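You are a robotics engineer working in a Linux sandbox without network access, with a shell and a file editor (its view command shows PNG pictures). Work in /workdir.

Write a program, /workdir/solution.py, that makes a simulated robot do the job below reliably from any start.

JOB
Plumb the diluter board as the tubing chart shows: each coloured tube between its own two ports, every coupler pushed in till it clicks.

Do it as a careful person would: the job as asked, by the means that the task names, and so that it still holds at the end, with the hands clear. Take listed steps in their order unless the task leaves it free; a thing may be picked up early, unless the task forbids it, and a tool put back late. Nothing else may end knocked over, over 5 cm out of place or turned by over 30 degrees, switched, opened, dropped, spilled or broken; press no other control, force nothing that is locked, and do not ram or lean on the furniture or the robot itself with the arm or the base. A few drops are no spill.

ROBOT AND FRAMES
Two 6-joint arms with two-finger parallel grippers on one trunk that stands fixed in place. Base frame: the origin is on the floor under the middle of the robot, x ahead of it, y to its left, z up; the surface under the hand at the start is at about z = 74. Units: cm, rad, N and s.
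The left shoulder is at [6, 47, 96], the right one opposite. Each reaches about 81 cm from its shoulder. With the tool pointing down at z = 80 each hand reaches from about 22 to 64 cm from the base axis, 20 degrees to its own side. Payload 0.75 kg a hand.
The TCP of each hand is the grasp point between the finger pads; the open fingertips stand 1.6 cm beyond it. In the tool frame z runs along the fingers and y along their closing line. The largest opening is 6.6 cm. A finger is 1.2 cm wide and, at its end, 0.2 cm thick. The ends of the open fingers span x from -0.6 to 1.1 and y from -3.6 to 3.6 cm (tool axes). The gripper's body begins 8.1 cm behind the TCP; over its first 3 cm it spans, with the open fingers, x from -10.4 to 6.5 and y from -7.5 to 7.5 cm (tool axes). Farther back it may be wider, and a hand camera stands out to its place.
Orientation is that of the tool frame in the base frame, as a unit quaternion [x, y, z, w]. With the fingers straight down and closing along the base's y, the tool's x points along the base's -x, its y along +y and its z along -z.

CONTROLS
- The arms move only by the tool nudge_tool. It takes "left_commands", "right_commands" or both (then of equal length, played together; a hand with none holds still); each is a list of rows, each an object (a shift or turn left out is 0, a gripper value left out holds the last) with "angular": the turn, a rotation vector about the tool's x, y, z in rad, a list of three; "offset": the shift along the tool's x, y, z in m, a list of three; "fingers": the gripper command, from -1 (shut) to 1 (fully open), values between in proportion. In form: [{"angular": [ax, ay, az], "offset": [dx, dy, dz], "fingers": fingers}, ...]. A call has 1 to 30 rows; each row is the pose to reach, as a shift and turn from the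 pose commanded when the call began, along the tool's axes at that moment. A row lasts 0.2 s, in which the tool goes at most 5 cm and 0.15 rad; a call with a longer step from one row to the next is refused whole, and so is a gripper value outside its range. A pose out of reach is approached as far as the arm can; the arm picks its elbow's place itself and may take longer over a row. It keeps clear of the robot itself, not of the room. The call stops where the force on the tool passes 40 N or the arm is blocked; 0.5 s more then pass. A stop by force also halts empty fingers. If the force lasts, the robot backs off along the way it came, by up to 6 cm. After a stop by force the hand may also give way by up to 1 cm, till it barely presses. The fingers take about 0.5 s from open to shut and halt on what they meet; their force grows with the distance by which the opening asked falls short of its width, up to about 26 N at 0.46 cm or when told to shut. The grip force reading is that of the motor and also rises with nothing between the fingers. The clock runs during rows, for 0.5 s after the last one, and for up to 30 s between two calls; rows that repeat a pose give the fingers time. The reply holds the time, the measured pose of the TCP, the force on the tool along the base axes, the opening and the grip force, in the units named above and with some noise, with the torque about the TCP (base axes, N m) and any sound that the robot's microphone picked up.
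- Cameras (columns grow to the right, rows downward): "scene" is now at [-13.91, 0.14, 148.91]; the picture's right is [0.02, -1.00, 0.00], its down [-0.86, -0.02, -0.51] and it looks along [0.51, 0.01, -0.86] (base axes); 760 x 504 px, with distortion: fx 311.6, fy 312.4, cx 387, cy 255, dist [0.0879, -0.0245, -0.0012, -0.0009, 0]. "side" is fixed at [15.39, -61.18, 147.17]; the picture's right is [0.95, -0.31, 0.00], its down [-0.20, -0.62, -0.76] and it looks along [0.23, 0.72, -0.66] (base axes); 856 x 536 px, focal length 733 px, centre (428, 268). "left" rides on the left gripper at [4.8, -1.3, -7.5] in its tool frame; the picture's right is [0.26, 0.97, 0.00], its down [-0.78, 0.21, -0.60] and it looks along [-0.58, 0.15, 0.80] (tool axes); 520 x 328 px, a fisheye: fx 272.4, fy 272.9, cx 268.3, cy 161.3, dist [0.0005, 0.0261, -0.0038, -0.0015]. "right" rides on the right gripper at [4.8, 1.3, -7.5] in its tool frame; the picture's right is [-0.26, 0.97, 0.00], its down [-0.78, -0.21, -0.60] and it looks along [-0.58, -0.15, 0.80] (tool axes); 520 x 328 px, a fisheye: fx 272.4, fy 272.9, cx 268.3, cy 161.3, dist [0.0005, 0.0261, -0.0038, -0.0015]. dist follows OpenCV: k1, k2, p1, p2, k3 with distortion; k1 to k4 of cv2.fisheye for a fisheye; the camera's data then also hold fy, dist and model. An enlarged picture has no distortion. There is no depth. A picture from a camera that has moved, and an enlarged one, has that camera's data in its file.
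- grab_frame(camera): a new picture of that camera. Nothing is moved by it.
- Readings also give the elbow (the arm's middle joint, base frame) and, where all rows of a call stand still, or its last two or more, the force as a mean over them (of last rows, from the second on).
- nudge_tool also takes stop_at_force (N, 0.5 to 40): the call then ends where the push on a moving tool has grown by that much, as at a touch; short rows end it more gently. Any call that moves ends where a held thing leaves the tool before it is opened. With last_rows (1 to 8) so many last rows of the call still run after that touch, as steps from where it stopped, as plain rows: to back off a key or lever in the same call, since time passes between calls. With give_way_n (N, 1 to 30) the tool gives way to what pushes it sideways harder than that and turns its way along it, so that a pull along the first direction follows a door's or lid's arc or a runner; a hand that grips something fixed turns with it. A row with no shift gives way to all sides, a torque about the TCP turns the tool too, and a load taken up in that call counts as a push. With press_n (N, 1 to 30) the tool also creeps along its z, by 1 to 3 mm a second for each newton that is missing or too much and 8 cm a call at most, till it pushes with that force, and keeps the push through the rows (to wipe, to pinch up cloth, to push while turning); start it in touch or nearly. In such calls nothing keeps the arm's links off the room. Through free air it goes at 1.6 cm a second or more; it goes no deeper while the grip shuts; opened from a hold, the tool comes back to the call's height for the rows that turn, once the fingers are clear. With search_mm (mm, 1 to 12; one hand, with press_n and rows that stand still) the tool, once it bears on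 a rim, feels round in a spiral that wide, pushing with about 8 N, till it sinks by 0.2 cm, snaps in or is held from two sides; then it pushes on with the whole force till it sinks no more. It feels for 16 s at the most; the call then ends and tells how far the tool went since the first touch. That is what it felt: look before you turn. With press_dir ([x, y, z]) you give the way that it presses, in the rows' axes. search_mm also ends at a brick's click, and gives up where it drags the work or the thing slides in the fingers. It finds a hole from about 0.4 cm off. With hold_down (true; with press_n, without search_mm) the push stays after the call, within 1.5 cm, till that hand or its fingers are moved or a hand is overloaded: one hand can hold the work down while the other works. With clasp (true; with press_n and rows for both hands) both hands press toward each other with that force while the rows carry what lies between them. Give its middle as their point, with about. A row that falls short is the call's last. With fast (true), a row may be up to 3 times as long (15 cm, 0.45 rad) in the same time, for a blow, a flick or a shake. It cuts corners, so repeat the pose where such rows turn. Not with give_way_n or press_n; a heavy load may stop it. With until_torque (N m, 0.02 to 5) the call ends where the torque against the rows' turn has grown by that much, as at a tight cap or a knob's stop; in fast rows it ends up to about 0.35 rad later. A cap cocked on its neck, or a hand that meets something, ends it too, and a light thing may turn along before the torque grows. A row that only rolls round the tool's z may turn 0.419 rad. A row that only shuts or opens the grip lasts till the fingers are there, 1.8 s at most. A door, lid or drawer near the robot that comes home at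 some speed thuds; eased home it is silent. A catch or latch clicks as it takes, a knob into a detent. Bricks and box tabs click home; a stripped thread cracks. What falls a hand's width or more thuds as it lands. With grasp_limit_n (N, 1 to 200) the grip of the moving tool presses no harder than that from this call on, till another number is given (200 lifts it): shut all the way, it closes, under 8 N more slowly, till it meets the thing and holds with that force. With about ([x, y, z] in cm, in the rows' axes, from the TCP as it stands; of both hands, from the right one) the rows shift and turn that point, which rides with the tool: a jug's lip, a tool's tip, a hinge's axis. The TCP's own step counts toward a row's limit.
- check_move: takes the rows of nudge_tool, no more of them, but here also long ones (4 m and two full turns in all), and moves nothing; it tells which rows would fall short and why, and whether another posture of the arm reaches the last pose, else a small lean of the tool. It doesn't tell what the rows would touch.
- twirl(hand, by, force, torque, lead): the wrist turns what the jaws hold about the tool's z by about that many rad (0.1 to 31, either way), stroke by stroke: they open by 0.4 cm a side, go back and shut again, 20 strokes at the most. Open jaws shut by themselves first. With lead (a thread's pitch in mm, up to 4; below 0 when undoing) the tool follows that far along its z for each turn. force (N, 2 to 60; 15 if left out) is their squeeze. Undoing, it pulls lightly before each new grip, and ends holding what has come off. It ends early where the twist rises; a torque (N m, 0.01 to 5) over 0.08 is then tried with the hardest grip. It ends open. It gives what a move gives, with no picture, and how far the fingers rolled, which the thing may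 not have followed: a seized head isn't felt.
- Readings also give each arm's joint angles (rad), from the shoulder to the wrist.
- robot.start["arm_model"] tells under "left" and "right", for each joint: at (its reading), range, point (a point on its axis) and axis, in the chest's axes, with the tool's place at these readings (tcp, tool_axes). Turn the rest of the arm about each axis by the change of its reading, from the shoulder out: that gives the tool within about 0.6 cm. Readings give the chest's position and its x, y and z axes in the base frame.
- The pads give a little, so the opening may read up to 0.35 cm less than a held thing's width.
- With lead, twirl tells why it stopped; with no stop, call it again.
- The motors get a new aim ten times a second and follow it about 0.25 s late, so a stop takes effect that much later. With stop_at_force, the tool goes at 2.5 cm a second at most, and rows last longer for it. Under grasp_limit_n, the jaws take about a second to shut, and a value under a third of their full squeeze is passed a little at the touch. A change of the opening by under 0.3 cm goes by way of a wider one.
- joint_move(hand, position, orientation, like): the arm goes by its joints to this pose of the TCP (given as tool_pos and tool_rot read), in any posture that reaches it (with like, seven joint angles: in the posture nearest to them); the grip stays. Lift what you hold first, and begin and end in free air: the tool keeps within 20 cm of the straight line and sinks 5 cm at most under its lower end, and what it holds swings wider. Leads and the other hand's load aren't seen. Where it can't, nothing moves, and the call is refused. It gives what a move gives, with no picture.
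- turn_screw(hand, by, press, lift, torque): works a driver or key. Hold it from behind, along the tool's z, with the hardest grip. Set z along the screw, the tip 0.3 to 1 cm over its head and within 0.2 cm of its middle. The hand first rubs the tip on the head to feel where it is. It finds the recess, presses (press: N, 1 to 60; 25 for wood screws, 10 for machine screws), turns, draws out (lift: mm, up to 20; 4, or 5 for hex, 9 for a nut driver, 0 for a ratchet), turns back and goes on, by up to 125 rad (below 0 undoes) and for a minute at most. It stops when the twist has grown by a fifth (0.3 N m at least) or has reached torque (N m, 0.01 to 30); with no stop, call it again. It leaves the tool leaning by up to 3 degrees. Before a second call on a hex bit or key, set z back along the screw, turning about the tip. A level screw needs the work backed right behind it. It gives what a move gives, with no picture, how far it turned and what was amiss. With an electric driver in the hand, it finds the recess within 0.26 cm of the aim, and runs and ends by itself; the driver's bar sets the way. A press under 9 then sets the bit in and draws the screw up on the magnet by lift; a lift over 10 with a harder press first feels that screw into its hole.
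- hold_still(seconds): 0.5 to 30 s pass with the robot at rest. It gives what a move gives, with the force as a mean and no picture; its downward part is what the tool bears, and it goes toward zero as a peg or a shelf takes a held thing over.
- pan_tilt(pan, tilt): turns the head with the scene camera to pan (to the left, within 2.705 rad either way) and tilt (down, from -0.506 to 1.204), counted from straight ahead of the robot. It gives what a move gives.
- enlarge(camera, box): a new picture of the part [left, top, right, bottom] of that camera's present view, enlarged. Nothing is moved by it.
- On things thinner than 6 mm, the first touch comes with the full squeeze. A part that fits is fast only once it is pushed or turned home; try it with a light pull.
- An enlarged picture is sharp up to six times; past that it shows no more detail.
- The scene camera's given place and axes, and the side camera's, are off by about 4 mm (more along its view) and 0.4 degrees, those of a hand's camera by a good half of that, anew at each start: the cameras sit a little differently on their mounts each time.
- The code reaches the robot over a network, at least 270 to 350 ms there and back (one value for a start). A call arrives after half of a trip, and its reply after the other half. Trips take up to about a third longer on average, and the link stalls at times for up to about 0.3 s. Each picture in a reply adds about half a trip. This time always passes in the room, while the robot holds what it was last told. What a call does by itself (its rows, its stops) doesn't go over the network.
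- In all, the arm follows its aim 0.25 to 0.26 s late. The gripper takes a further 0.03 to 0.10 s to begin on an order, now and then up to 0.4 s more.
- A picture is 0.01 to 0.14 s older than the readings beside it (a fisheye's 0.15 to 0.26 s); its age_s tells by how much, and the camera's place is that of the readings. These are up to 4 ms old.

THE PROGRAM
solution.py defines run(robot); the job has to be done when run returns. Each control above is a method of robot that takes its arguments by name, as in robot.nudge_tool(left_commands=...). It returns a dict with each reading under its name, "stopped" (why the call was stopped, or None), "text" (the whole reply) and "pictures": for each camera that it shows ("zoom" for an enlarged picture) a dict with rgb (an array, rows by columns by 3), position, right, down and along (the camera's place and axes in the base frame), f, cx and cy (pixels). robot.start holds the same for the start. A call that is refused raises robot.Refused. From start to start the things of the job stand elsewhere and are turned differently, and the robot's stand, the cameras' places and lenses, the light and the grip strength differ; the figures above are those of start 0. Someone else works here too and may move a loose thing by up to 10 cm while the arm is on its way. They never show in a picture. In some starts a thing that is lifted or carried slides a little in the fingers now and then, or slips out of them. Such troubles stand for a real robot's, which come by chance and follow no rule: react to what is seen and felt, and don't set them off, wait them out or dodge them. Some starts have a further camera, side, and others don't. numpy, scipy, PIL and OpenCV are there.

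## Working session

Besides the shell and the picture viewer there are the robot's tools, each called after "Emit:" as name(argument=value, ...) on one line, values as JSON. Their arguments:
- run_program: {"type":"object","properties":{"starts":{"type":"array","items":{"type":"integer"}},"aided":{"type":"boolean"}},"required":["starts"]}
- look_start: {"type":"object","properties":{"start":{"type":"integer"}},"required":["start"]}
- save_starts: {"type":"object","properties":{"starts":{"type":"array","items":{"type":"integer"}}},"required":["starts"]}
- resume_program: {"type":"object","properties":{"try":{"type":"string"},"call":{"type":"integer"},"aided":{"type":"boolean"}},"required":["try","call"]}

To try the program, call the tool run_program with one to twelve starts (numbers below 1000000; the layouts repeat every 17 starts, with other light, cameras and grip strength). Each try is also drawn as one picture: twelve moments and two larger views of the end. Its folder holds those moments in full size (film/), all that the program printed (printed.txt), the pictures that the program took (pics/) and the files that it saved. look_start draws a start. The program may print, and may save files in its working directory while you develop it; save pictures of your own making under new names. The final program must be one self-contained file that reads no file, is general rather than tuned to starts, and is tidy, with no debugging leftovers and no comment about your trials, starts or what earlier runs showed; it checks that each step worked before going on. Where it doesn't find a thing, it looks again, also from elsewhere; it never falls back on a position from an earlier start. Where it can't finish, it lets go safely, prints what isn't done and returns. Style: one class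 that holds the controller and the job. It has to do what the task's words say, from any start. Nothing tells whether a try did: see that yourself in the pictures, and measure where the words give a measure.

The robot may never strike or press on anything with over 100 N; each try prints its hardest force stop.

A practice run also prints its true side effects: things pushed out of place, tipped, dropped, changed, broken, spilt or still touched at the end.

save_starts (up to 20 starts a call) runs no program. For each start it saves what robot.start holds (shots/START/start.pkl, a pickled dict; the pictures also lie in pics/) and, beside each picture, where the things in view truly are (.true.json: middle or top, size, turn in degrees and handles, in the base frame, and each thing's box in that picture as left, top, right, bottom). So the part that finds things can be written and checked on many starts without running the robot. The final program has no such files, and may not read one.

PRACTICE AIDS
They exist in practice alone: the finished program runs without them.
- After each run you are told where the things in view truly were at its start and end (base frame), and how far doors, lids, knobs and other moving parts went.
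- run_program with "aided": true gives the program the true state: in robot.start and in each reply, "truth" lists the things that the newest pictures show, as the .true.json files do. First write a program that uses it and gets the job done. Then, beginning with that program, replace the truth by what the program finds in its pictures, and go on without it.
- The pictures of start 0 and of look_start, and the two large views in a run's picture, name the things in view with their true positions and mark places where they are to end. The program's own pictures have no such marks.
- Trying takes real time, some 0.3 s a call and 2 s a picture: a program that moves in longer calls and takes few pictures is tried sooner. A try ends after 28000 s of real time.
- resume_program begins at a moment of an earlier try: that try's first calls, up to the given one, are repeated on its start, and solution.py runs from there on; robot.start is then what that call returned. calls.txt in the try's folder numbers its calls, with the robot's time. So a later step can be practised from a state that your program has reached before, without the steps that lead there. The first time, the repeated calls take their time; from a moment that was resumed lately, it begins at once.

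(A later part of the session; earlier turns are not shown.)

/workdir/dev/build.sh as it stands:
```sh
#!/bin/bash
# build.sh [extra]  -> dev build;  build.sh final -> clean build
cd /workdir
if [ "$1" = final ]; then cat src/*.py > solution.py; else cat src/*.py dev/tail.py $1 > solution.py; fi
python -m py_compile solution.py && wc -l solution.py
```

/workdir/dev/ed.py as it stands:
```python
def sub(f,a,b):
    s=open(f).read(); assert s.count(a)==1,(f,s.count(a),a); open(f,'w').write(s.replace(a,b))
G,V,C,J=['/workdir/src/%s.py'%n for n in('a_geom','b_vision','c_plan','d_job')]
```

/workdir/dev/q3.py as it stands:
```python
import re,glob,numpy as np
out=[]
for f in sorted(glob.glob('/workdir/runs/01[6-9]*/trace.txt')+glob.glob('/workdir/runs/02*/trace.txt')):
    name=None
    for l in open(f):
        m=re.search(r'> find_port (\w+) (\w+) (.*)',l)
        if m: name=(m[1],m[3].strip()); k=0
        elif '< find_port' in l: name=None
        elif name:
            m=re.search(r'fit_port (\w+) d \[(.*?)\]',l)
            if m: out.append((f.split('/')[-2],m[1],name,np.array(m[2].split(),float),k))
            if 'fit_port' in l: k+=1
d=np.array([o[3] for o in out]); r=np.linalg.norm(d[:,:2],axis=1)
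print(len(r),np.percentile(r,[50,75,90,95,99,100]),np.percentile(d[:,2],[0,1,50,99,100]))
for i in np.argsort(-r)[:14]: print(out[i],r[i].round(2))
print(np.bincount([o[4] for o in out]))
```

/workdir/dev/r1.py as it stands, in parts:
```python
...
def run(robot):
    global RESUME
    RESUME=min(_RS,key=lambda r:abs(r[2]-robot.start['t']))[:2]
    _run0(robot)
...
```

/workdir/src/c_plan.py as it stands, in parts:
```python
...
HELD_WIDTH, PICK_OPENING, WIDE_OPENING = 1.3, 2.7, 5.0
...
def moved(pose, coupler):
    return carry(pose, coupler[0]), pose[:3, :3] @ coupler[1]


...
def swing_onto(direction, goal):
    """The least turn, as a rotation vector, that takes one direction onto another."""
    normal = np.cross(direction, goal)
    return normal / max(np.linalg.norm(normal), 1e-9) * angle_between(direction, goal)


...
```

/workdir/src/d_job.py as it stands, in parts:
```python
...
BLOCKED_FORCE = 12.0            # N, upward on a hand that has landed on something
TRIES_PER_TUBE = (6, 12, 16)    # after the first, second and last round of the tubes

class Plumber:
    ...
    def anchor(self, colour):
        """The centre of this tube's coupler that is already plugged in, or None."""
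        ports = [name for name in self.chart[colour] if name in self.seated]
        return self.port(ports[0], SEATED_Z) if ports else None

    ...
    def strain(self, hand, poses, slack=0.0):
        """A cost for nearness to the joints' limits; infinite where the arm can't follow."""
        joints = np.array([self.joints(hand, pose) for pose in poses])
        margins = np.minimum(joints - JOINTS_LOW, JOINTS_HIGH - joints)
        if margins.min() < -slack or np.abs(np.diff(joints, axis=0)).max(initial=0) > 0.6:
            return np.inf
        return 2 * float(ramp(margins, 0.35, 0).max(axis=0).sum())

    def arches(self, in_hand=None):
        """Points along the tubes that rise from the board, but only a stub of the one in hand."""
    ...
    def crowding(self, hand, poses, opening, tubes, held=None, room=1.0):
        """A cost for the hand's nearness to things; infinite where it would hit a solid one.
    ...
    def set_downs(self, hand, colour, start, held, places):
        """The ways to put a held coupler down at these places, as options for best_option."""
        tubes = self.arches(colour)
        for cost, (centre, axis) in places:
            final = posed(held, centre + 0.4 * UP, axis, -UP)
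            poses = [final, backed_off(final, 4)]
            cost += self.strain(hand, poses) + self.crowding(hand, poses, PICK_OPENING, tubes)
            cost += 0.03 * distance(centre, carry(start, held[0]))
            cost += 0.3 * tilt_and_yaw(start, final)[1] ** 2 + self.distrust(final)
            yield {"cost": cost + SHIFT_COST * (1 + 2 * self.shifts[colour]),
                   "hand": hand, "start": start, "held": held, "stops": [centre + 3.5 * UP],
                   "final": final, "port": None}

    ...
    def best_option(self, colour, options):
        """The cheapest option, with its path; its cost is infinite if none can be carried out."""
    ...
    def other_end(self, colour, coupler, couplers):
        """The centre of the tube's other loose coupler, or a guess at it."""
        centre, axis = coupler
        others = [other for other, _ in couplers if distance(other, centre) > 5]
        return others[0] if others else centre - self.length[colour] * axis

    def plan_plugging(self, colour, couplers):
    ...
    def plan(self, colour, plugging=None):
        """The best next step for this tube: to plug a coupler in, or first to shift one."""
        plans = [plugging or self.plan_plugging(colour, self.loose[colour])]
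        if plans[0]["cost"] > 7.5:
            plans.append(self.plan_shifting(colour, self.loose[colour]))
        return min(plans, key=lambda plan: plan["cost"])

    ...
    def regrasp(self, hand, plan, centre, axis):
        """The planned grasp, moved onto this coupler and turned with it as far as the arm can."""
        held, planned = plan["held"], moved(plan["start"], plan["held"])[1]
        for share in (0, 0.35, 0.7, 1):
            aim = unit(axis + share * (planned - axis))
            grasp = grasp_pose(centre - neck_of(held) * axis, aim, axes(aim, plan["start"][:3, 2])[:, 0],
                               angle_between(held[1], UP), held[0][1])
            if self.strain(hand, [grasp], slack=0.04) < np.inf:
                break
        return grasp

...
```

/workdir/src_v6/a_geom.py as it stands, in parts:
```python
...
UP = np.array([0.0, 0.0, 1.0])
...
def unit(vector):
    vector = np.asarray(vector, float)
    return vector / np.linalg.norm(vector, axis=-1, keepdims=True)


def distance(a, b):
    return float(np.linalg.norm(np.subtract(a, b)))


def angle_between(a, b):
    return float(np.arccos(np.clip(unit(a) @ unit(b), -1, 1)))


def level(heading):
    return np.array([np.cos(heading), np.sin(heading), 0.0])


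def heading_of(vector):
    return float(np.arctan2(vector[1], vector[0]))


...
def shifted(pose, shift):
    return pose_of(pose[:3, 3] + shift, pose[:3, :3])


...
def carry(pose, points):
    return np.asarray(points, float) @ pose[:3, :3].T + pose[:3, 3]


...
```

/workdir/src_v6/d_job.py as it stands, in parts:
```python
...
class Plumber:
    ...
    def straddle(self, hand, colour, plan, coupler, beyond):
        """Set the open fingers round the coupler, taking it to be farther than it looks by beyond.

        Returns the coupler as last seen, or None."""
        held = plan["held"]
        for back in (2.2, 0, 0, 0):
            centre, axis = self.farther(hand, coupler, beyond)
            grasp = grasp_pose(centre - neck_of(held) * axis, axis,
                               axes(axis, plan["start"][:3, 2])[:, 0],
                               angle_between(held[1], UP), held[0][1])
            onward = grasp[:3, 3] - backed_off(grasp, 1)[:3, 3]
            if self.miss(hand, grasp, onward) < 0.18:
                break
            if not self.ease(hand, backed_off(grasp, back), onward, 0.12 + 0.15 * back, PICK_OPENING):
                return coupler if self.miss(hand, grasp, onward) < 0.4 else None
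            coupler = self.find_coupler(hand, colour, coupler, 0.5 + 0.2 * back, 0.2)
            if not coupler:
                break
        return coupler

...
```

View /workdir/view/a.png

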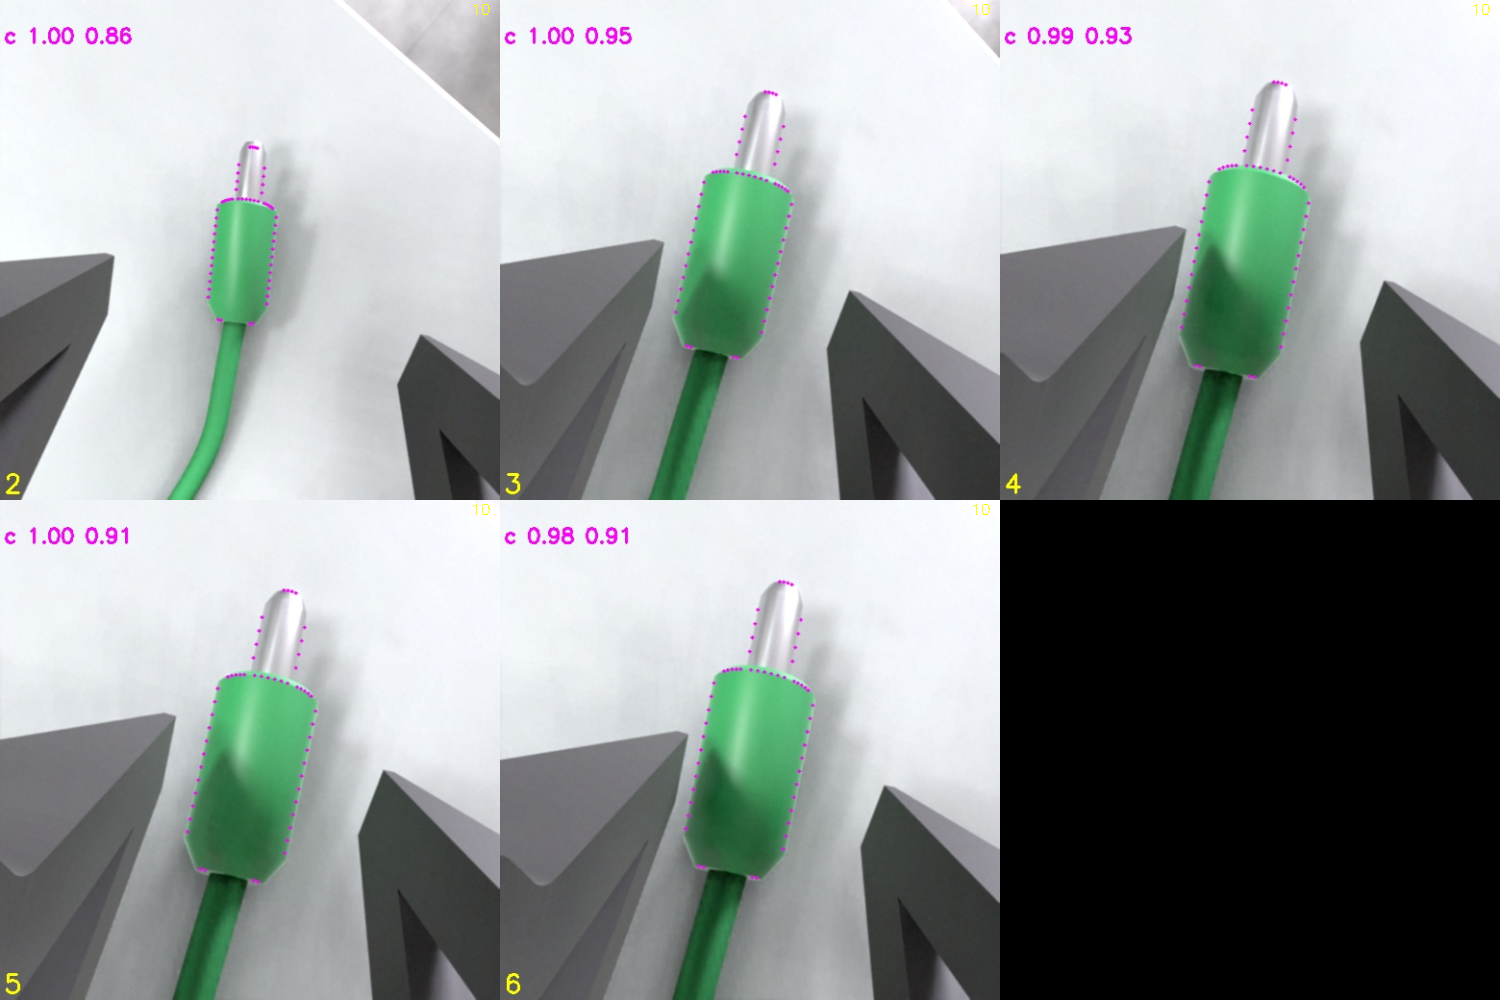

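```bash
cd /workdir; cat > /tmp/e3.py <<'E'
exec(open('/workdir/dev/ed.py').read())
sub(G,'return vector / np.linalg.norm(vector, axis=-1, keepdims=True)','return vector / np.maximum(np.linalg.norm(vector, axis=-1, keepdims=True), 1e-12)')
sub(C,'''    normal = np.cross(direction, goal)
    return normal / max(np.linalg.norm(normal), 1e-9) * angle_between(direction, goal)''','''    return unit(np.cross(direction, goal)) * angle_between(direction, goal)''')
sub(J,'''        return others[0] if others else centre - self.length[colour] * axis
''','''        return others[0] if others else centre - self.length[colour] * level(heading_of(axis))
''')
sub(J,'''        held, planned = plan["held"], moved(plan["start"], plan["held"])[1]
''','''        held = plan["held"]
        place, planned = moved(plan["start"], held)
''')
sub(J,'''            if self.strain(hand, [grasp], slack=0.04) < np.inf:
                break
''','''            if self.strain(hand, [grasp], slack=0.04) + self.crowding(
                    hand, [shifted(grasp, place - centre + 0.3 * UP)], PICK_OPENING, []) < np.inf:
                break
''')
sub(J,'TRIES_PER_TUBE = (6, 12, 16)','TRIES_PER_TUBE = (11, 16, 20)')
E
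python /tmp/e3.py
cat > dev/q4.py <<'E'
import subprocess,re
out=subprocess.run(['python','dev/s.py','014,015,016,017,018,019,020'],capture_output=True,text=True).stdout
L=out.split('\n'); seated={}
for i,l in enumerate(L):
    if l.startswith('====='): run=l[6:]; seated={}; continue
    m=re.match(r'\d+ #\d+ (\w+) ([\d.]+) (\w) a(\d+) (\S+)>(.*?) h(\S+):(.*)',l)
    if not m: continue
    if 'snap' in m[8]: seated[m[1]]=seated.get(m[1],[])+[m[6]]
    elif 'putdown' in m[8] and len(seated.get(m[1],[]))==1: print(run,seated[m[1]],l[:70],'=>',L[i+1][:80])
E
python dev/q4.py
```

```text
015_start1 ['splitter A'] 102 #41 blue 3.1 l a52 -12,7>filter in h0: L(none) DELIVER-FAIL putdow => 162 #68 blue 5.7 l a52 -13,5>filter in h0: L H [snap]
015_start12 ['valve in'] 624 #279 green 10.0 l a52 -10,12>-22,-4 h-0: putdown => 668 #295 green 10.1 l a52 -11,13>-22,-4 h-0: putdown
015_start12 ['valve in'] 668 #295 green 10.1 l a52 -11,13>-22,-4 h-0: putdown => 715 #313 green 10.1 l a52 -9,13>-22,-4 h-0: putdown
015_start12 ['valve in'] 715 #313 green 10.1 l a52 -9,13>-22,-4 h-0: putdown => 755 #327 black NOPLAN: NOT-SEEN
016_start7 ['valve out'] 834 #366 yellow 0.4 r a52 -2,-29>mixer B h100: NO-PORT DELIVER-FAIL pu => 917 #403 yellow 5.1 r a52 -7,-23>mixer B h0: PICK-FAIL
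016_start7 ['valve out'] 973 #425 yellow 5.9 r a52 -9,-22>mixer B h0: L(none) DELIVER-FAIL putd => 1121 #485 yellow 2.8 r a52 -8,-25>mixer B h70: L L L L L DELIVER-FAIL putdown SE
016_start7 ['valve out'] 1121 #485 yellow 2.8 r a52 -8,-25>mixer B h70: L L L L L DELIVER-FAIL  => 1546 #710 yellow NOPLAN: NOT-SEEN
016_start8 ['valve in'] 231 #92 green 6.3 r a52 -15,-21>filter out h70: DELIVER-FAIL putdown [ => 283 #116 green 8.1 r a52 -13,-21>filter out h80: PICK-FAIL
019_start4 ['filter out'] 492 #198 green 1.8 l a52 -9,8>valve in h-80: L(none) DELIVER-FAIL putd => 554 #223 green 1.2 r a52 -9,0>valve in h10: L H [snap]
019_start13 ['valve in'] 392 #197 green 8.9 r a52 -13,13>-21,-10 h20: putdown => 448 #217 green 7.8 r a52 -16,11>filter out h70: L L H [snap]
019_start14 ['valve in'] 226 #103 green 1.5 r a52 -9,-22>filter out h80: L(none) DELIVER-FAIL p => 270 #119 green 4.0 r a52 -11,-17>filter out h80: L H [snap]
020_start0 ['valve in'] 266 #124 green 12.9 r a52 1,-22>-18,-15 h40: putdown => 321 #146 green 5.8 r a52 -13,-19>filter out h80: L H [snap]
020_start1 ['filter in'] 172 #72 blue 7.2 r a52 -10,-10>-14,-1 h20: putdown => 212 #87 blue 2.4 l a52 -15,-2>splitter A h10: L H [snap]
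020_start1 ['valve in'] 365 #154 green 15.2 r a52 2,-23>-18,-16 h40: putdown => 412 #170 green 6.0 r a52 -9,-21>filter out h70: L H [snap]
020_start1 ['mixer A'] 626 #267 black 3.6 l a52 -15,5>capillary out h-80: putdown => 665 #282 black 1.9 l a52 -16,-2>capillary out h-80: L H [snap]
020_start3 ['mixer A'] 377 #172 black 9.9 r a52 -14,2>-16,-3 h-40: putdown => 413 #186 black 1.1 l a52 -18,-0>capillary out h-80: L H [snap]
020_start4 ['valve in'] 410 #167 green 8.9 l a52 -10,11>-21,2 h-20: putdown => 453 #183 green 14.0 l a52 -10,14>-22,-4 h-0: putdown
020_start4 ['valve in'] 453 #183 green 14.0 l a52 -10,14>-22,-4 h-0: putdown => 496 #199 green 14.3 l a52 -10,14>filter out h-70: L H [snap]
020_start4 ['splitter B'] 1269 #530 red 6.5 l a52 -5,12>-23,22 h108: putdown => 1343 #546 red 9.2 l a52 -5,12>splitter B h0: putdown [stopped in row 9 (left han
020_start4 ['splitter B'] 1343 #546 red 9.2 l a52 -5,12>splitter B h0: putdown [stopped in row 9 => 1431 #572 red 16.8 l a52 -5,12>-23,22 h113: putdown [stopped in row 12 (left han
020_start4 ['splitter B'] 1431 #572 red 16.8 l a52 -5,12>-23,22 h113: putdown [stopped in row 12 => 1533 #599 red 21.8 l a52 -5,12>-23,22 h113: putdown [stopped in row 12 (left han
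020_start4 ['splitter B'] 1533 #599 red 21.8 l a52 -5,12>-23,22 h113: putdown [stopped in row 12 => 1638 #630 red 26.8 l a52 -5,12>-23,22 h112: putdown [pop]
020_start4 ['splitter B'] 1638 #630 red 26.8 l a52 -5,12>-23,22 h112: putdown [pop] => 1747 #665 red 5.2 l a52 -22,21>splitter B h-100: L H [snap]
020_start10 ['mixer A'] 564 #223 black 2.6 l a52 -10,7>capillary out h-80: putdown => 622 #248 black 0.9 l a52 -14,1>capillary out h-10: NOT-SEEN
```

```bash
cd /workdir; cat > /tmp/e4.py <<'E'
exec(open('/workdir/dev/ed.py').read())
sub(J,'''        """The ways to put a held coupler down at these places, as options for best_option."""
        tubes = self.arches(colour)
''','''        """The ways to put a held coupler down at these places, as options for best_option.

        A tube that is plugged in at its other end springs back if it is taken far."""
        tubes, per_cm = self.arches(colour), 0.03 if self.anchor(colour) is None else 0.25
''')
sub(J,'cost += 0.03 * distance(centre, carry(start, held[0]))','cost += per_cm * distance(centre, carry(start, held[0]))')
E
python /tmp/e4.py; dev/build.sh
```

```text
1791 solution.py
```

Emit:
run_program(starts=[101,102,103,104,105,106,107,108,109,110,111,112], aided=true)

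```text
start 101: the program ran to its end; ended at 815 s after 362 calls; force stops 0; side effects: none; picture: runs/026_start101/film.png
truly, at the start (base frame, cm): black tube middle [24.7, -4.0, 74.3]; black coupler middle [24.5, 15.0, 74.7], turned 0.0 degrees; black coupler middle [24.5, -23.0, 74.7], turned 0.0 degrees; blue tube middle [27.7, -13.7, 74.3]; blue coupler middle [27.2, 1.3, 74.7], turned 1.0 degrees; blue coupler middle [27.9, -28.7, 74.7], turned 1.0 degrees; green tube middle [30.2, 2.7, 74.4]; green coupler middle [28.7, 16.1, 74.7], turned 6.0 degrees; green coupler middle [31.4, -10.8, 74.7], turned 6.0 degrees; red tube middle [36.5, -9.3, 74.4]; red coupler middle [34.3, 3.0, 74.7], turned 10.0 degrees; red coupler middle [38.6, -21.6, 74.7], turned 10.0 degrees; yellow tube middle [38.7, 3.6, 74.4]; yellow coupler middle [38.8, 16.1, 74.7], turned -1.0 degrees; yellow coupler middle [38.4, -8.9, 74.7], turned -1.0 degrees; crusted mirror middle [52.5, -45.0, 76.0], turned -90.0 degrees
truly, at the end (base frame, cm): black tube middle [50.7, -11.9, 87.2]; black coupler middle [46.6, -1.5, 78.7], turned 37.0 degrees; black coupler middle [54.2, -23.0, 78.7], turned -65.0 degrees; blue tube middle [55.2, 8.7, 86.4]; blue coupler middle [54.2, 15.0, 78.7], turned -16.0 degrees; blue coupler middle [55.8, 2.0, 78.7], turned -75.0 degrees; green tube middle [51.6, -9.2, 85.9]; green coupler middle [46.6, -8.0, 78.7], turned -70.0 degrees; green coupler middle [55.8, -10.1, 78.7], turned -118.0 degrees; red tube middle [47.3, 11.0, 85.5]; red coupler middle [47.8, 15.0, 78.7], turned -81.0 degrees; red coupler middle [46.5, 8.0, 78.7], turned -130.0 degrees; yellow tube middle [47.3, -19.0, 85.5]; yellow coupler middle [46.6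, -16.0, 78.7], turned -31.0 degrees; yellow coupler middle [47.8, -23.0, 78.7], turned -53.0 degrees; thumb nut middle [41.7, -57.8, 82.8], turned -90.0 degrees
All ten couplers clicked home.
t=813 calls=362 pics=116

start 102: the program ran to its end; ended at 716 s after 315 calls; force stops 0; side effects: none; picture: runs/026_start102/film.png
truly, at the start (base frame, cm): black tube middle [24.9, 11.6, 74.3]; black coupler middle [25.8, 30.6, 74.7], turned -3.0 degrees; black coupler middle [23.7, -7.3, 74.7], turned -3.0 degrees; blue tube middle [28.3, 4.3, 74.3]; blue coupler middle [27.8, 19.3, 74.7], turned 1.0 degrees; blue coupler middle [28.6, -10.7, 74.7], turned 1.0 degrees; green tube middle [32.4, 15.4, 74.4]; green coupler middle [34.0, 28.8, 74.7], turned -7.0 degrees; green coupler middle [30.6, 2.0, 74.7], turned -7.0 degrees; red tube middle [38.2, -5.2, 74.4]; red coupler middle [35.9, 7.1, 74.7], turned 10.0 degrees; red coupler middle [40.4, -17.5, 74.7], turned 10.0 degrees; yellow tube middle [40.1, 10.0, 74.4]; yellow coupler middle [39.7, 22.5, 74.7], turned 1.0 degrees; yellow coupler middle [40.3, -2.5, 74.7], turned 1.0 degrees; crusted mirror middle [52.5, -35.0, 76.0], turned -90.0 degrees
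truly, at the end (base frame, cm): black tube middle [50.5, -2.5, 87.2]; black coupler middle [46.6, 8.5, 78.7], turned -55.0 degrees; black coupler middle [54.2, -13.0, 78.7], turned -155.0 degrees; blue tube middle [55.1, 18.2, 86.4]; blue coupler middle [54.2, 25.0, 78.7], turned -67.0 degrees; blue coupler middle [55.8, 12.0, 78.7], turned -172.0 degrees; green tube middle [51.6, 1.0, 85.9]; green coupler middle [46.6, 2.1, 78.7], turned -68.0 degrees; green coupler middle [55.8, 0.0, 78.7], turned -121.0 degrees; red tube middle [47.2, 21.0, 85.5]; red coupler middle [47.8, 25.0, 78.7], turned -88.0 degrees; red coupler middle [46.6, 18.0, 78.7], turned -127.0 degrees; yellow tube middle [47.6, -10.0, 85.5]; yellow coupler middle [46.6, -6.0, 78.7], turned -6.0 degrees; yellow coupler middle [47.8, -13.0, 78.7], turned -117.0 degrees; thumb nut middle [41.7, -47.8, 82.8], turned -90.0 degrees
All ten couplers clicked home.
t=713 calls=315 pics=100

start 103: the program ran to its end; ended at 757 s after 344 calls; force stops 0; side effects: none; picture: runs/026_start103/film.png
truly, at the start (base frame, cm): black tube middle [30.9, -5.6, 74.3]; black coupler middle [29.5, 13.4, 74.7], turned 4.0 degrees; black coupler middle [31.9, -24.6, 74.7], turned 4.0 degrees; blue tube middle [33.0, -1.4, 74.3]; blue coupler middle [33.2, 13.6, 74.7], turned -1.0 degrees; blue coupler middle [32.6, -16.4, 74.7], turned -1.0 degrees; green tube middle [37.0, 5.9, 74.4]; green coupler middle [37.4, 19.4, 74.7], turned -2.0 degrees; green coupler middle [36.4, -7.6, 74.7], turned -2.0 degrees; red tube middle [38.4, -6.3, 74.4]; red coupler middle [39.1, 6.2, 74.7], turned -4.0 degrees; red coupler middle [37.4, -18.8, 74.7], turned -4.0 degrees; yellow tube middle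 [43.6, 11.1, 74.4]; yellow coupler middle [44.5, 23.6, 74.7], turned -5.0 degrees; yellow coupler middle [42.5, -1.3, 74.7], turned -5.0 degrees
truly, at the end (base frame, cm): black tube middle [55.5, -6.8, 87.2]; black coupler middle [51.6, 3.5, 78.7], turned 90.0 degrees; black coupler middle [59.2, -18.0, 78.7], turned -88.0 degrees; blue tube middle [60.2, 13.2, 86.4]; blue coupler middle [59.2, 20.0, 78.7], turned -46.0 degrees; blue coupler middle [60.8, 7.0, 78.7], turned 162.0 degrees; green tube middle [56.6, -4.0, 85.9]; green coupler middle [51.6, -3.0, 78.7], turned -58.0 degrees; green coupler middle [60.8, -5.0, 78.7], turned -107.0 degrees; red tube middle [52.5, 16.0, 85.5]; red coupler middle [52.8, 20.0, 78.7], turned -66.0 degrees; red coupler middle [51.6, 13.0, 78.7], turned -117.0 degrees; yellow tube middle [52.4, -13.9, 85.5]; yellow coupler middle [51.6, -11.0, 78.7], turned -17.0 degrees; yellow coupler middle [52.8, -18.0, 78.7], turned -68.0 degrees; thumb nut middle [46.7, -52.8, 82.8], turned -90.0 degrees
All ten couplers clicked home.
t=755 calls=344 pics=107

start 104: the program ran to its end; ended at 766 s after 346 calls; force stops 0; side effects: none; picture: runs/026_start104/film.png
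truly, at the start (base frame, cm): black tube middle [26.7, 1.8, 74.3]; black coupler middle [29.1, 20.6, 74.7], turned -8.0 degrees; black coupler middle [23.9, -17.0, 74.7], turned -8.0 degrees; blue tube middle [28.9, -10.0, 74.3]; blue coupler middle [29.2, 5.0, 74.7], turned -2.0 degrees; blue coupler middle [28.2, -25.0, 74.7], turned -2.0 degrees; green tube middle [31.8, -1.8, 74.4]; green coupler middle [30.3, 11.6, 74.7], turned 5.0 degrees; green coupler middle [32.9, -15.3, 74.7], turned 5.0 degrees; red tube middle [35.2, -9.6, 74.4]; red coupler middle [36.3, 2.9, 74.7], turned -5.0 degrees; red coupler middle [34.0, -22.0, 74.7], turned -5.0 degrees; yellow tube middle [39.0, -0.1, 74.4]; yellow coupler middle [37.1, 12.3, 74.7], turned 8.0 degrees; yellow coupler middle [40.7, -12.5, 74.7], turned 8.0 degrees
truly, at the end (base frame, cm): black tube middle [50.6, -12.4, 87.2]; black coupler middle [46.6, -1.5, 78.7], turned -53.0 degrees; black coupler middle [54.2, -23.0, 78.7], turned -151.0 degrees; blue tube middle [55.3, 8.8, 86.4]; blue coupler middle [54.2, 15.0, 78.7], turned 25.0 degrees; blue coupler middle [55.8, 2.0, 78.7], turned -81.0 degrees; green tube middle [51.4, -9.2, 85.9]; green coupler middle [46.6, -8.0, 78.7], turned -57.0 degrees; green coupler middle [55.8, -10.0, 78.7], turned -126.0 degrees; red tube middle [47.3, 11.1, 85.5]; red coupler middle [47.8, 15.0, 78.7], turned -76.0 degrees; red coupler middle [46.6, 8.0, 78.7], turned -109.0 degrees; yellow tube middle [47.7, -20.0, 85.5]; yellow coupler middle [46.6, -16.0, 78.7], turned -19.0 degrees; yellow coupler middle [47.8, -23.0, 78.7], turned -102.0 degrees; thumb nut middle [41.7, -57.8, 82.8], turned -90.0 degrees
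All ten couplers clicked home.
t=764 calls=346 pics=107

start 105: the program ran to its end; ended at 732 s after 319 calls; force stops 0; side effects: none; picture: runs/026_start105/film.png
truly, at the start (base frame, cm): black tube middle [28.6, 7.2, 74.3]; black coupler middle [28.1, 26.2, 74.7], turned 1.0 degrees; black coupler middle [28.7, -11.8, 74.7], turned 1.0 degrees; blue tube middle [32.4, -4.2, 74.3]; blue coupler middle [33.8, 10.8, 74.7], turned -6.0 degrees; blue coupler middle [30.8, -19.1, 74.7], turned -6.0 degrees; green tube middle [38.1, 10.2, 74.4]; green coupler middle [38.8, 23.6, 74.7], turned -4.0 degrees; green coupler middle [37.2, -3.3, 74.7], turned -4.0 degrees; red tube middle [43.8, -13.6, 74.4]; red coupler middle [42.3, -1.2, 74.7], turned 9.0 degrees; red coupler middle [43.7, -26.1, 74.7], turned -4.0 degrees; yellow tube middle [40.6, -2.6, 74.4]; yellow coupler middle [43.8, 9.5, 74.7], turned -15.0 degrees; yellow coupler middle [37.3, -14.6, 74.7], turned -15.0 degrees
truly, at the end (base frame, cm): black tube middle [55.7, -7.4, 87.2]; black coupler middle [51.6, 3.5, 78.7], turned -53.0 degrees; black coupler middle [59.2, -18.0, 78.7], turned -170.0 degrees; blue tube middle [60.1, 13.2, 86.4]; blue coupler middle [59.2, 20.0, 78.7], turned -55.0 degrees; blue coupler middle [60.8, 7.0, 78.7], turned 163.0 degrees; green tube middle [56.6, -4.1, 85.9]; green coupler middle [51.6, -3.0, 78.7], turned -56.0 degrees; green coupler middle [60.8, -5.0, 78.7], turned -87.0 degrees; red tube middle [52.5, 16.0, 85.5]; red coupler middle [52.8, 20.0, 78.7], turned -65.0 degrees; red coupler middle [51.6, 13.0, 78.7], turned -116.0 degrees; yellow tube middle [52.4, -13.9, 85.5]; yellow coupler middle [51.6, -11.0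, 78.7], turned 8.0 degrees; yellow coupler middle [52.8, -18.0, 78.7], turned -67.0 degrees; thumb nut middle [46.7, -52.8, 82.8], turned -90.0 degrees
All ten couplers clicked home.
t=730 calls=319 pics=106

start 106: the program ran to its end; ended at 982 s after 429 calls; force stops 0; side effects: none; picture: runs/026_start106/film.png
truly, at the start (base frame, cm): black tube middle [23.4, -1.1, 74.3]; black coupler middle [23.7, 17.9, 74.7], turned -1.0 degrees; black coupler middle [22.8, -20.1, 74.7], turned -1.0 degrees; blue tube middle [29.0, -3.5, 74.3]; blue coupler middle [27.3, 11.4, 74.7], turned 6.0 degrees; blue coupler middle [30.4, -18.4, 74.7], turned 6.0 degrees; green tube middle [30.2, 5.9, 74.4]; green coupler middle [28.1, 19.2, 74.7], turned 9.0 degrees; green coupler middle [32.1, -7.5, 74.7], turned 9.0 degrees; red tube middle [36.5, -5.4, 74.4]; red coupler middle [35.4, 7.1, 74.7], turned 5.0 degrees; red coupler middle [37.5, -17.8, 74.7], turned 5.0 degrees; yellow tube middle [40.1, 8.3, 74.4]; yellow coupler middle [41.4, 20.7, 74.7], turned -7.0 degrees; yellow coupler middle [38.6, -4.1, 74.7], turned -7.0 degrees; crusted mirror middle [52.5, -40.0, 76.0], turned -90.0 degrees
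truly, at the end (base frame, cm): black tube middle [50.5, -7.0, 87.2]; black coupler middle [46.6, 3.5, 78.7], turned 60.0 degrees; black coupler middle [54.2, -18.0, 78.7], turned -68.0 degrees; blue tube middle [55.0, 13.1, 86.3]; blue coupler middle [54.2, 20.0, 78.7], turned -13.0 degrees; blue coupler middle [55.8, 7.0, 78.7], turned 148.0 degrees; green tube middle [51.2, -3.2, 85.9]; green coupler middle [46.6, -3.0, 78.7], turned 31.0 degrees; green coupler middle [55.8, -5.0, 78.7], turned -68.0 degrees; red tube middle [47.3, 15.9, 85.5]; red coupler middle [47.8, 20.0, 78.7], turned -88.0 degrees; red coupler middle [46.6, 13.0, 78.7], turned -125.0 degrees; yellow tube middle [47.4, -13.9, 85.5]; yellow coupler middle [46.6, -11.0, 78.7], turned -31.0 degrees; yellow coupler middle [47.8, -18.0, 78.7], turned -70.0 degrees; thumb nut middle [41.7, -52.8, 82.8], turned -90.0 degrees
All ten couplers clicked home.
t=980 calls=429 pics=145

start 107: the program ran to its end; ended at 880 s after 386 calls; force stops 0; side effects: none; picture: runs/026_start107/film.png
truly, at the start (base frame, cm): black tube middle [30.0, 1.5, 74.3]; black coupler middle [30.6, 20.5, 74.7], turned -2.0 degrees; black coupler middle [29.0, -17.4, 74.7], turned -2.0 degrees; blue tube middle [36.7, -10.4, 74.3]; blue coupler middle [33.0, 4.2, 74.7], turned 14.0 degrees; blue coupler middle [40.2, -24.9, 74.7], turned 14.0 degrees; green tube middle [35.8, 10.7, 74.4]; green coupler middle [35.3, 24.2, 74.7], turned 2.0 degrees; green coupler middle [36.1, -2.8, 74.7], turned 2.0 degrees; red tube middle [40.6, -4.9, 74.4]; red coupler middle [40.8, 7.6, 74.7], turned -1.0 degrees; red coupler middle [40.2, -17.4, 74.7], turned -1.0 degrees; yellow tube middle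 [43.3, 9.0, 74.4]; yellow coupler middle [41.3, 21.3, 74.7], turned 9.0 degrees; yellow coupler middle [45.1, -3.4, 74.7], turned 9.0 degrees
truly, at the end (base frame, cm): black tube middle [55.6, -6.8, 87.2]; black coupler middle [51.6, 3.5, 78.7], turned 79.0 degrees; black coupler middle [59.2, -18.0, 78.7], turned -87.0 degrees; blue tube middle [60.1, 13.1, 86.3]; blue coupler middle [59.2, 20.0, 78.7], turned -49.0 degrees; blue coupler middle [60.8, 7.0, 78.7], turned 160.0 degrees; green tube middle [56.6, -4.1, 85.9]; green coupler middle [51.6, -3.0, 78.7], turned -56.0 degrees; green coupler middle [60.8, -5.0, 78.7], turned -108.0 degrees; red tube middle [52.4, 16.0, 85.5]; red coupler middle [52.8, 20.0, 78.7], turned -62.0 degrees; red coupler middle [51.6, 13.0, 78.7], turned -119.0 degrees; yellow tube middle [52.4, -13.9, 85.5]; yellow coupler middle [51.6, -11.0, 78.7], turned -12.0 degrees; yellow coupler middle [52.8, -18.0, 78.7], turned -69.0 degrees; thumb nut middle [46.7, -52.8, 82.8], turned -90.0 degrees
All ten couplers clicked home.
t=878 calls=386 pics=119

start 108: the program ran to its end; ended at 753 s after 326 calls; force stops 0; side effects: none; picture: runs/026_start108/film.png
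truly, at the start (base frame, cm): black tube middle [22.7, -1.5, 74.3]; black coupler middle [22.3, 17.4, 74.7], turned 1.0 degrees; black coupler middle [22.8, -20.6, 74.7], turned 1.0 degrees; blue tube middle [28.1, 1.5, 74.3]; blue coupler middle [26.2, 16.4, 74.7], turned 6.0 degrees; blue coupler middle [29.6, -13.4, 74.7], turned 6.0 degrees; green tube middle [32.4, 15.4, 74.4]; green coupler middle [33.3, 28.8, 74.7], turned -4.0 degrees; green coupler middle [31.3, 1.9, 74.7], turned -4.0 degrees; red tube middle [36.6, 0.4, 74.4]; red coupler middle [36.4, 12.9, 74.7], turned 0.0 degrees; red coupler middle [36.6, -12.1, 74.7], turned 0.0 degrees; yellow tube middle [39.0, 16.2, 74.4]; yellow coupler middle [39.5, 28.7, 74.7], turned -2.0 degrees; yellow coupler middle [38.4, 3.7, 74.7], turned -2.0 degrees; crusted mirror middle [52.5, -35.0, 76.0], turned -90.0 degrees
truly, at the end (base frame, cm): black tube middle [50.8, -2.4, 87.2]; black coupler middle [46.6, 8.5, 78.7], turned -54.0 degrees; black coupler middle [54.2, -13.0, 78.7], turned -177.0 degrees; blue tube middle [55.0, 18.2, 86.4]; blue coupler middle [54.2, 25.0, 78.7], turned -68.0 degrees; blue coupler middle [55.7, 12.0, 78.7], turned -176.0 degrees; green tube middle [51.6, 0.9, 85.9]; green coupler middle [46.6, 2.0, 78.7], turned -64.0 degrees; green coupler middle [55.8, 0.0, 78.7], turned -124.0 degrees; red tube middle [47.2, 21.0, 85.5]; red coupler middle [47.8, 25.0, 78.7], turned -90.0 degrees; red coupler middle [46.6, 18.0, 78.7], turned -127.0 degrees; yellow tube middle [47.5, -9.0, 85.5]; yellow coupler middle [46.6, -6.0, 78.7], turned -43.0 degrees; yellow coupler middle [47.8, -13.0, 78.7], turned -59.0 degrees; thumb nut middle [41.7, -47.8, 82.8], turned -90.0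 degrees
All ten couplers clicked home.
t=751 calls=326 pics=107

start 109: the program ran to its end; ended at 879 s after 399 calls; force stops 0; side effects: none; picture: runs/026_start109/film.png
truly, at the start (base frame, cm): black tube middle [24.9, -0.2, 74.3]; black coupler middle [24.9, 18.8, 74.7], turned -1.0 degrees; black coupler middle [24.5, -19.2, 74.7], turned -1.0 degrees; blue tube middle [40.2, -12.6, 74.3]; blue coupler middle [41.3, 2.4, 74.7], turned -6.0 degrees; blue coupler middle [39.1, -27.6, 74.7], turned -4.0 degrees; green tube middle [34.5, 11.6, 74.6]; green coupler middle [39.1, 24.3, 74.7], turned -22.0 degrees; green coupler middle [29.3, -0.9, 74.7], turned 159.0 degrees; red tube middle [35.2, -9.5, 74.4]; red coupler middle [35.8, 3.0, 74.7], turned -3.0 degrees; red coupler middle [34.5, -22.0, 74.7], turned -3.0 degrees; yellow tube middle [34.9, 11.7, 74.4]; yellow coupler middle [31.7, 23.8, 74.7], turned 15.0 degrees; yellow coupler middle [37.9, -0.4, 74.7], turned 14.0 degrees; tubing chart middle [75.1, -0.2, 87.3], turned -91.0 degrees
truly, at the end (base frame, cm): black tube middle [50.5, -6.9, 87.2]; black coupler middle [46.6, 3.5, 78.7], turned 87.0 degrees; black coupler middle [54.2, -18.0, 78.7], turned -104.0 degrees; blue tube middle [55.2, 13.9, 86.4]; blue coupler middle [54.2, 20.1, 78.7], turned 30.0 degrees; blue coupler middle [55.8, 7.0, 78.7], turned -90.0 degrees; green tube middle [51.1, -4.5, 85.8]; green coupler middle [46.6, -2.9, 78.7], turned 29.0 degrees; green coupler middle [55.8, -5.0, 78.7], turned 159.0 degrees; red tube middle [47.2, 16.0, 85.5]; red coupler middle [47.8, 20.0, 78.7], turned -74.0 degrees; red coupler middle [46.5, 13.0, 78.7], turned -119.0 degrees; yellow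 tube middle [47.4, -14.0, 85.5]; yellow coupler middle [46.6, -10.9, 78.7], turned -19.0 degrees; yellow coupler middle [47.8, -18.0, 78.7], turned -66.0 degrees; thumb nut middle [41.7, -52.8, 82.8], turned -90.0 degrees
All ten couplers clicked home.
t=877 calls=399 pics=127

start 110: the program ran to its end; ended at 1015 s after 424 calls; force stops 0; side effects: none; picture: runs/026_start110/film.png
truly, at the start (base frame, cm): black tube middle [28.6, -6.7, 74.3]; black coupler middle [29.2, 12.3, 74.7], turned -2.0 degrees; black coupler middle [27.7, -25.7, 74.7], turned -2.0 degrees; blue tube middle [35.2, -12.6, 74.3]; blue coupler middle [32.5, 2.2, 74.7], turned 10.0 degrees; blue coupler middle [37.7, -27.4, 74.7], turned 10.0 degrees; green tube middle [40.6, 6.8, 74.4]; green coupler middle [44.3, 19.8, 74.7], turned -17.0 degrees; green coupler middle [36.6, -6.1, 74.7], turned -16.0 degrees; red tube middle [40.9, -7.4, 74.6]; red coupler middle [36.4, 4.3, 74.7], turned 9.0 degrees; red coupler middle [44.8, -19.3, 74.7], turned 17.0 degrees; yellow tube middle [43.2, 0.1, 74.6]; yellow coupler middle [40.1, 12.2, 74.7], turned 3.0 degrees; yellow coupler middle [46.0, -12.1, 74.7], turned 13.0 degrees; crusted mirror middle [57.5, -45.0, 76.0], turned -90.0 degrees
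truly, at the end (base frame, cm): black tube middle [55.5, -11.9, 87.2]; black coupler middle [51.6, -1.5, 78.7], turned 79.0 degrees; black coupler middle [59.2, -23.0, 78.7], turned -89.0 degrees; blue tube middle [60.1, 8.0, 86.3]; blue coupler middle [59.2, 15.0, 78.7], turned -48.0 degrees; blue coupler middle [60.8, 2.0, 78.7], turned 148.0 degrees; green tube middle [56.3, -8.0, 85.8]; green coupler middle [51.6, -8.0, 78.7], turned 43.0 degrees; green coupler middle [60.8, -10.0, 78.7], turned -89.0 degrees; red tube middle [52.0, 11.1, 85.4]; red coupler middle [52.8, 15.0, 78.7], turned 67.0 degrees; red coupler middle [51.6, 8.0, 78.7], turned 68.0 degrees; yellow tube middle [51.9, -19.9, 85.5]; yellow coupler middle [51.6, -16.0, 78.7], turned -142.0 degrees; yellow coupler middle [52.8, -23.0, 78.7], turned 6.0 degrees; thumb nut middle [46.7, -57.8, 82.8], turned -90.0 degrees
All ten couplers clicked home.
t=1013 calls=424 pics=135

start 111: the program ran to its end; ended at 785 s after 349 calls; force stops 0; side effects: none; picture: runs/026_start111/film.png
truly, at the start (base frame, cm): black tube middle [29.3, 6.5, 74.3]; black coupler middle [29.2, 25.5, 74.7], turned 0.0 degrees; black coupler middle [29.1, -12.5, 74.7], turned 0.0 degrees; blue tube middle [33.0, -0.7, 74.3]; blue coupler middle [31.9, 14.3, 74.7], turned 4.0 degrees; blue coupler middle [33.8, -15.7, 74.7], turned 4.0 degrees; green tube middle [37.4, 10.2, 74.4]; green coupler middle [38.1, 23.7, 74.7], turned -4.0 degrees; green coupler middle [36.5, -3.2, 74.7], turned -4.0 degrees; red tube middle [41.8, -4.6, 74.4]; red coupler middle [39.4, 7.6, 74.7], turned 9.0 degrees; red coupler middle [44.3, -16.9, 74.7], turned 12.0 degrees; yellow tube middle [43.9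, 9.2, 74.4]; yellow coupler middle [42.2, 21.6, 74.7], turned 5.0 degrees; yellow coupler middle [46.2, -3.1, 74.7], turned 12.0 degrees; crusted mirror middle [57.5, -35.0, 76.0], turned -90.0 degrees
truly, at the end (base frame, cm): black tube middle [55.6, -2.5, 87.2]; black coupler middle [51.6, 8.5, 78.7], turned -58.0 degrees; black coupler middle [59.2, -13.0, 78.7], turned -172.0 degrees; blue tube middle [60.1, 18.0, 86.3]; blue coupler middle [59.2, 25.0, 78.7], turned -56.0 degrees; blue coupler middle [60.8, 12.0, 78.7], turned 171.0 degrees; green tube middle [56.9, 1.1, 85.8]; green coupler middle [51.6, 2.0, 78.7], turned -58.0 degrees; green coupler middle [60.8, 0.0, 78.7], turned -141.0 degrees; red tube middle [52.4, 21.0, 85.5]; red coupler middle [52.8, 25.0, 78.7], turned -73.0 degrees; red coupler middle [51.6, 18.0, 78.7], turned -107.0 degrees; yellow tube middle [52.6, -10.0, 85.5]; yellow coupler middle [51.6, -6.0, 78.7], turned 0.0 degrees; yellow coupler middle [52.8, -13.1, 78.7], turned -121.0 degrees; thumb nut middle [46.7, -47.8, 82.8], turned -90.0 degrees
All ten couplers clicked home.
t=783 calls=349 pics=113

start 112: the program ran to its end; ended at 971 s after 459 calls; force stops 0; side effects: none; picture: runs/026_start112/film.png
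truly, at the start (base frame, cm): black tube middle [28.1, -2.3, 74.3]; black coupler middle [28.2, 16.7, 74.7], turned -1.0 degrees; black coupler middle [27.7, -21.3, 74.7], turned -1.0 degrees; blue tube middle [32.4, 2.4, 74.3]; blue coupler middle [32.6, 17.4, 74.7], turned -1.0 degrees; blue coupler middle [32.0, -12.6, 74.7], turned -1.0 degrees; green tube middle [39.5, 10.6, 74.4]; green coupler middle [41.3, 24.0, 74.7], turned -8.0 degrees; green coupler middle [37.4, -2.7, 74.7], turned -8.0 degrees; red tube middle [40.3, -7.5, 74.4]; red coupler middle [40.6, 5.0, 74.7], turned -2.0 degrees; red coupler middle [39.7, -20.0, 74.7], turned -2.0 degrees; yellow tube middle [44.6, 2.7, 74.4]; yellow coupler middle [44.6, 15.2, 74.7], turned 0.0 degrees; yellow coupler middle [44.5, -9.8, 74.7], turned 0.0 degrees
truly, at the end (base frame, cm): black tube middle [55.6, -6.8, 87.2]; black coupler middle [51.6, 3.5, 78.7], turned 72.0 degrees; black coupler middle [59.2, -18.0, 78.7], turned -95.0 degrees; blue tube middle [60.1, 13.2, 86.3]; blue coupler middle [59.2, 20.1, 78.7], turned -53.0 degrees; blue coupler middle [60.8, 7.1, 78.7], turned 165.0 degrees; green tube middle [56.4, -4.1, 85.9]; green coupler middle [51.6, -3.0, 78.7], turned -52.0 degrees; green coupler middle [60.8, -5.0, 78.7], turned -134.0 degrees; red tube middle [52.0, 16.1, 85.5]; red coupler middle [52.8, 20.0, 78.7], turned -116.0 degrees; red coupler middle [51.6, 13.0, 78.7], turned -144.0 degrees; yellow tube middle [52.4, -14.0, 85.5]; yellow coupler middle [51.6, -11.0, 78.7], turned -22.0 degrees; yellow coupler middle [52.8, -18.0, 78.7], turned -76.0 degrees; thumb nut middle [46.7, -52.8, 82.8], turned -90.0 degrees
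All ten couplers clicked home.
t=969 calls=459 pics=148
```

```bash
cd /workdir; cp -r src src_v7; python dev/s.py 026 | grep -v -E ': L H \[snap\]$' | cut -c1-220; python dev/q3.py | head -6
```

```text
===== 026_start101
274 #131 black 5.5 r a52 -26,-19>mixer A h90: putdown
474 #214 red 5.6 l a90 -17,7>-23,22 h106: putdown
643 #288 yellow 6.2 r a115 -12,-5>-15,-31 h86: putdown
813.1 END 10 seated
===== 026_start102
554 #249 red 5.1 l a90 -15,1>-19,18 h102: putdown
713.4 END 10 seated
===== 026_start103
425 #200 yellow 6.2 r a115 -13,-2>-15,-31 h86: putdown
595 #273 red 5.5 l a115 -17,5>-15,22 h-95: putdown
755.4 END 10 seated
===== 026_start104
164 #79 green 9.6 l a70 -21,16>-19,22 h90: putdown
599 #272 red 6.5 l a90 -15,7>-23,22 h100: putdown
763.8 END 10 seated
===== 026_start105
412 #191 yellow 4.7 r a90 -18,-16>-15,-31 h-92: putdown
576 #252 red 8.2 l a115 -13,-2>-15,22 h-86: putdown
729.7 END 10 seated
===== 026_start106
45 #19 blue 9.9 l a90 -24,10>-23,22 h93: putdown
98 #37 blue 2.7 l a52 -22,22>splitter A h-80: L L H [snap]
235 #104 green 5.5 l a52 -25,18>valve in h-90: putdown
363 #151 green 1.5 l a52 -9,7>valve in h-80: L L H [snap]
436 #188 black 7.5 r a90 -29,-21>-15,-31 h-73: putdown
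628 #278 red 4.8 l a90 -16,6>-19,22 h98: putdown
745 #320 red 0.6 l a52 -11,5>capillary in h20: L L H [snap]
811 #355 yellow 8.0 r a115 -12,-5>-19,-31 h79: putdown
918 #394 yellow 1.1 r a52 -10,-3>valve out h-10: L L H [snap]
980.1 END 10 seated
===== 026_start107
50 #21 blue 12.6 l a90 -23,3>-23,13 h100: putdown
98 #35 blue 8.6 l a52 -23,13>splitter A h-70: L L H [snap]
277 #119 green 6.0 l a52 -21,23>valve in h-80: L L H [snap]
553 #251 yellow 7.6 r a115 -11,-4>-15,-31 h87: putdown
716 #318 red 5.7 l a90 -15,7>-19,22 h95: putdown
877.6 END 10 seated
===== 026_start108
260 #118 black 8.6 l a90 -28,11>-15,22 h73: putdown
430 #191 red 6.7 r a90 -14,-18>-23,-18 h-110: putdown
596 #260 yellow 9.1 r a115 -12,-2>-15,-31 h86: putdown
750.9 END 10 seated
===== 026_start109
217 #97 green 2.1 r a52 -10,-21>filter out h80: L L H [snap]
422 #206 black 0.6 l a52 -15,3>capillary out h-10: putdown
541 #255 red 5.6 l a90 -15,2>-15,22 h89: putdown
708 #326 yellow 8.1 r a90 -11,-1>-15,-25 h-88: putdown
877.0 END 10 seated
===== 026_start110
55 #23 blue 7.9 l a90 -23,6>-23,22 h95: putdown
220 #90 green 7.9 r a90 -20,-2>-23,-18 h-105: putdown
264 #103 green 5.0 r a52 -23,-18>valve in h80: L(none) DELIVER-FAIL putdown
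315 #119 green 7.7 r a52 -16,-25>valve in h110: L(none) DELIVER-FAIL putdown
787 #318 red 18.9 l a115 -10,0>-19,22 h-76: putdown
837 #331 red 5.1 l a52 -18,22>splitter B h-90: L L L L H [snap]
1012.8 END 10 seated
===== 026_start111
50 #21 blue 8.2 l a115 -24,8>-19,22 h-96: putdown
466 #206 yellow 13.0 l a52 -14,16>valve out h-30: L L H [snap]
607 #271 red 5.6 l a90 -17,2>-23,18 h106: putdown
783.1 END 10 seated
===== 026_start112
423 #197 yellow 6.0 r a90 -12,-11>-19,-31 h-102: putdown
611 #277 red 6.3 l a115 -15,4>-19,22 h-85: putdown
666 #293 red 2.6 l a52 -18,23>splitter B h-90: L L L L L DELIVER-FAIL putdown
831 #385 red 6.5 l a52 -23,22>splitter B h-60: L L H [snap]
969.3 END 10 seated
357 [0.85       1.51716842 2.08058584 2.3842152  3.1059652  5.62625986] [-2.71   -1.3944 -0.05    1.2032  1.31  ]
('020_start4', 'pic117', ('left', 'splitter B'), array([-0.72, -5.58, -0.79]), 0) 5.63
('016_start7', 'pic157', ('right', 'mixer B'), array([ 4.07,  2.01, -0.56]), 0) 4.54
('020_start13', 'pic97', ('right', 'capillary in'), array([-2.24,  2.31,  0.91]), 0) 3.22
('019_start13', 'pic128', ('right', 'capillary in'), array([-2.17,  2.36,  0.93]), 0) 3.21
('019_start13', 'pic105', ('right', 'capillary out'), array([-1.6 ,  2.57,  0.98]), 0) 3.03
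```

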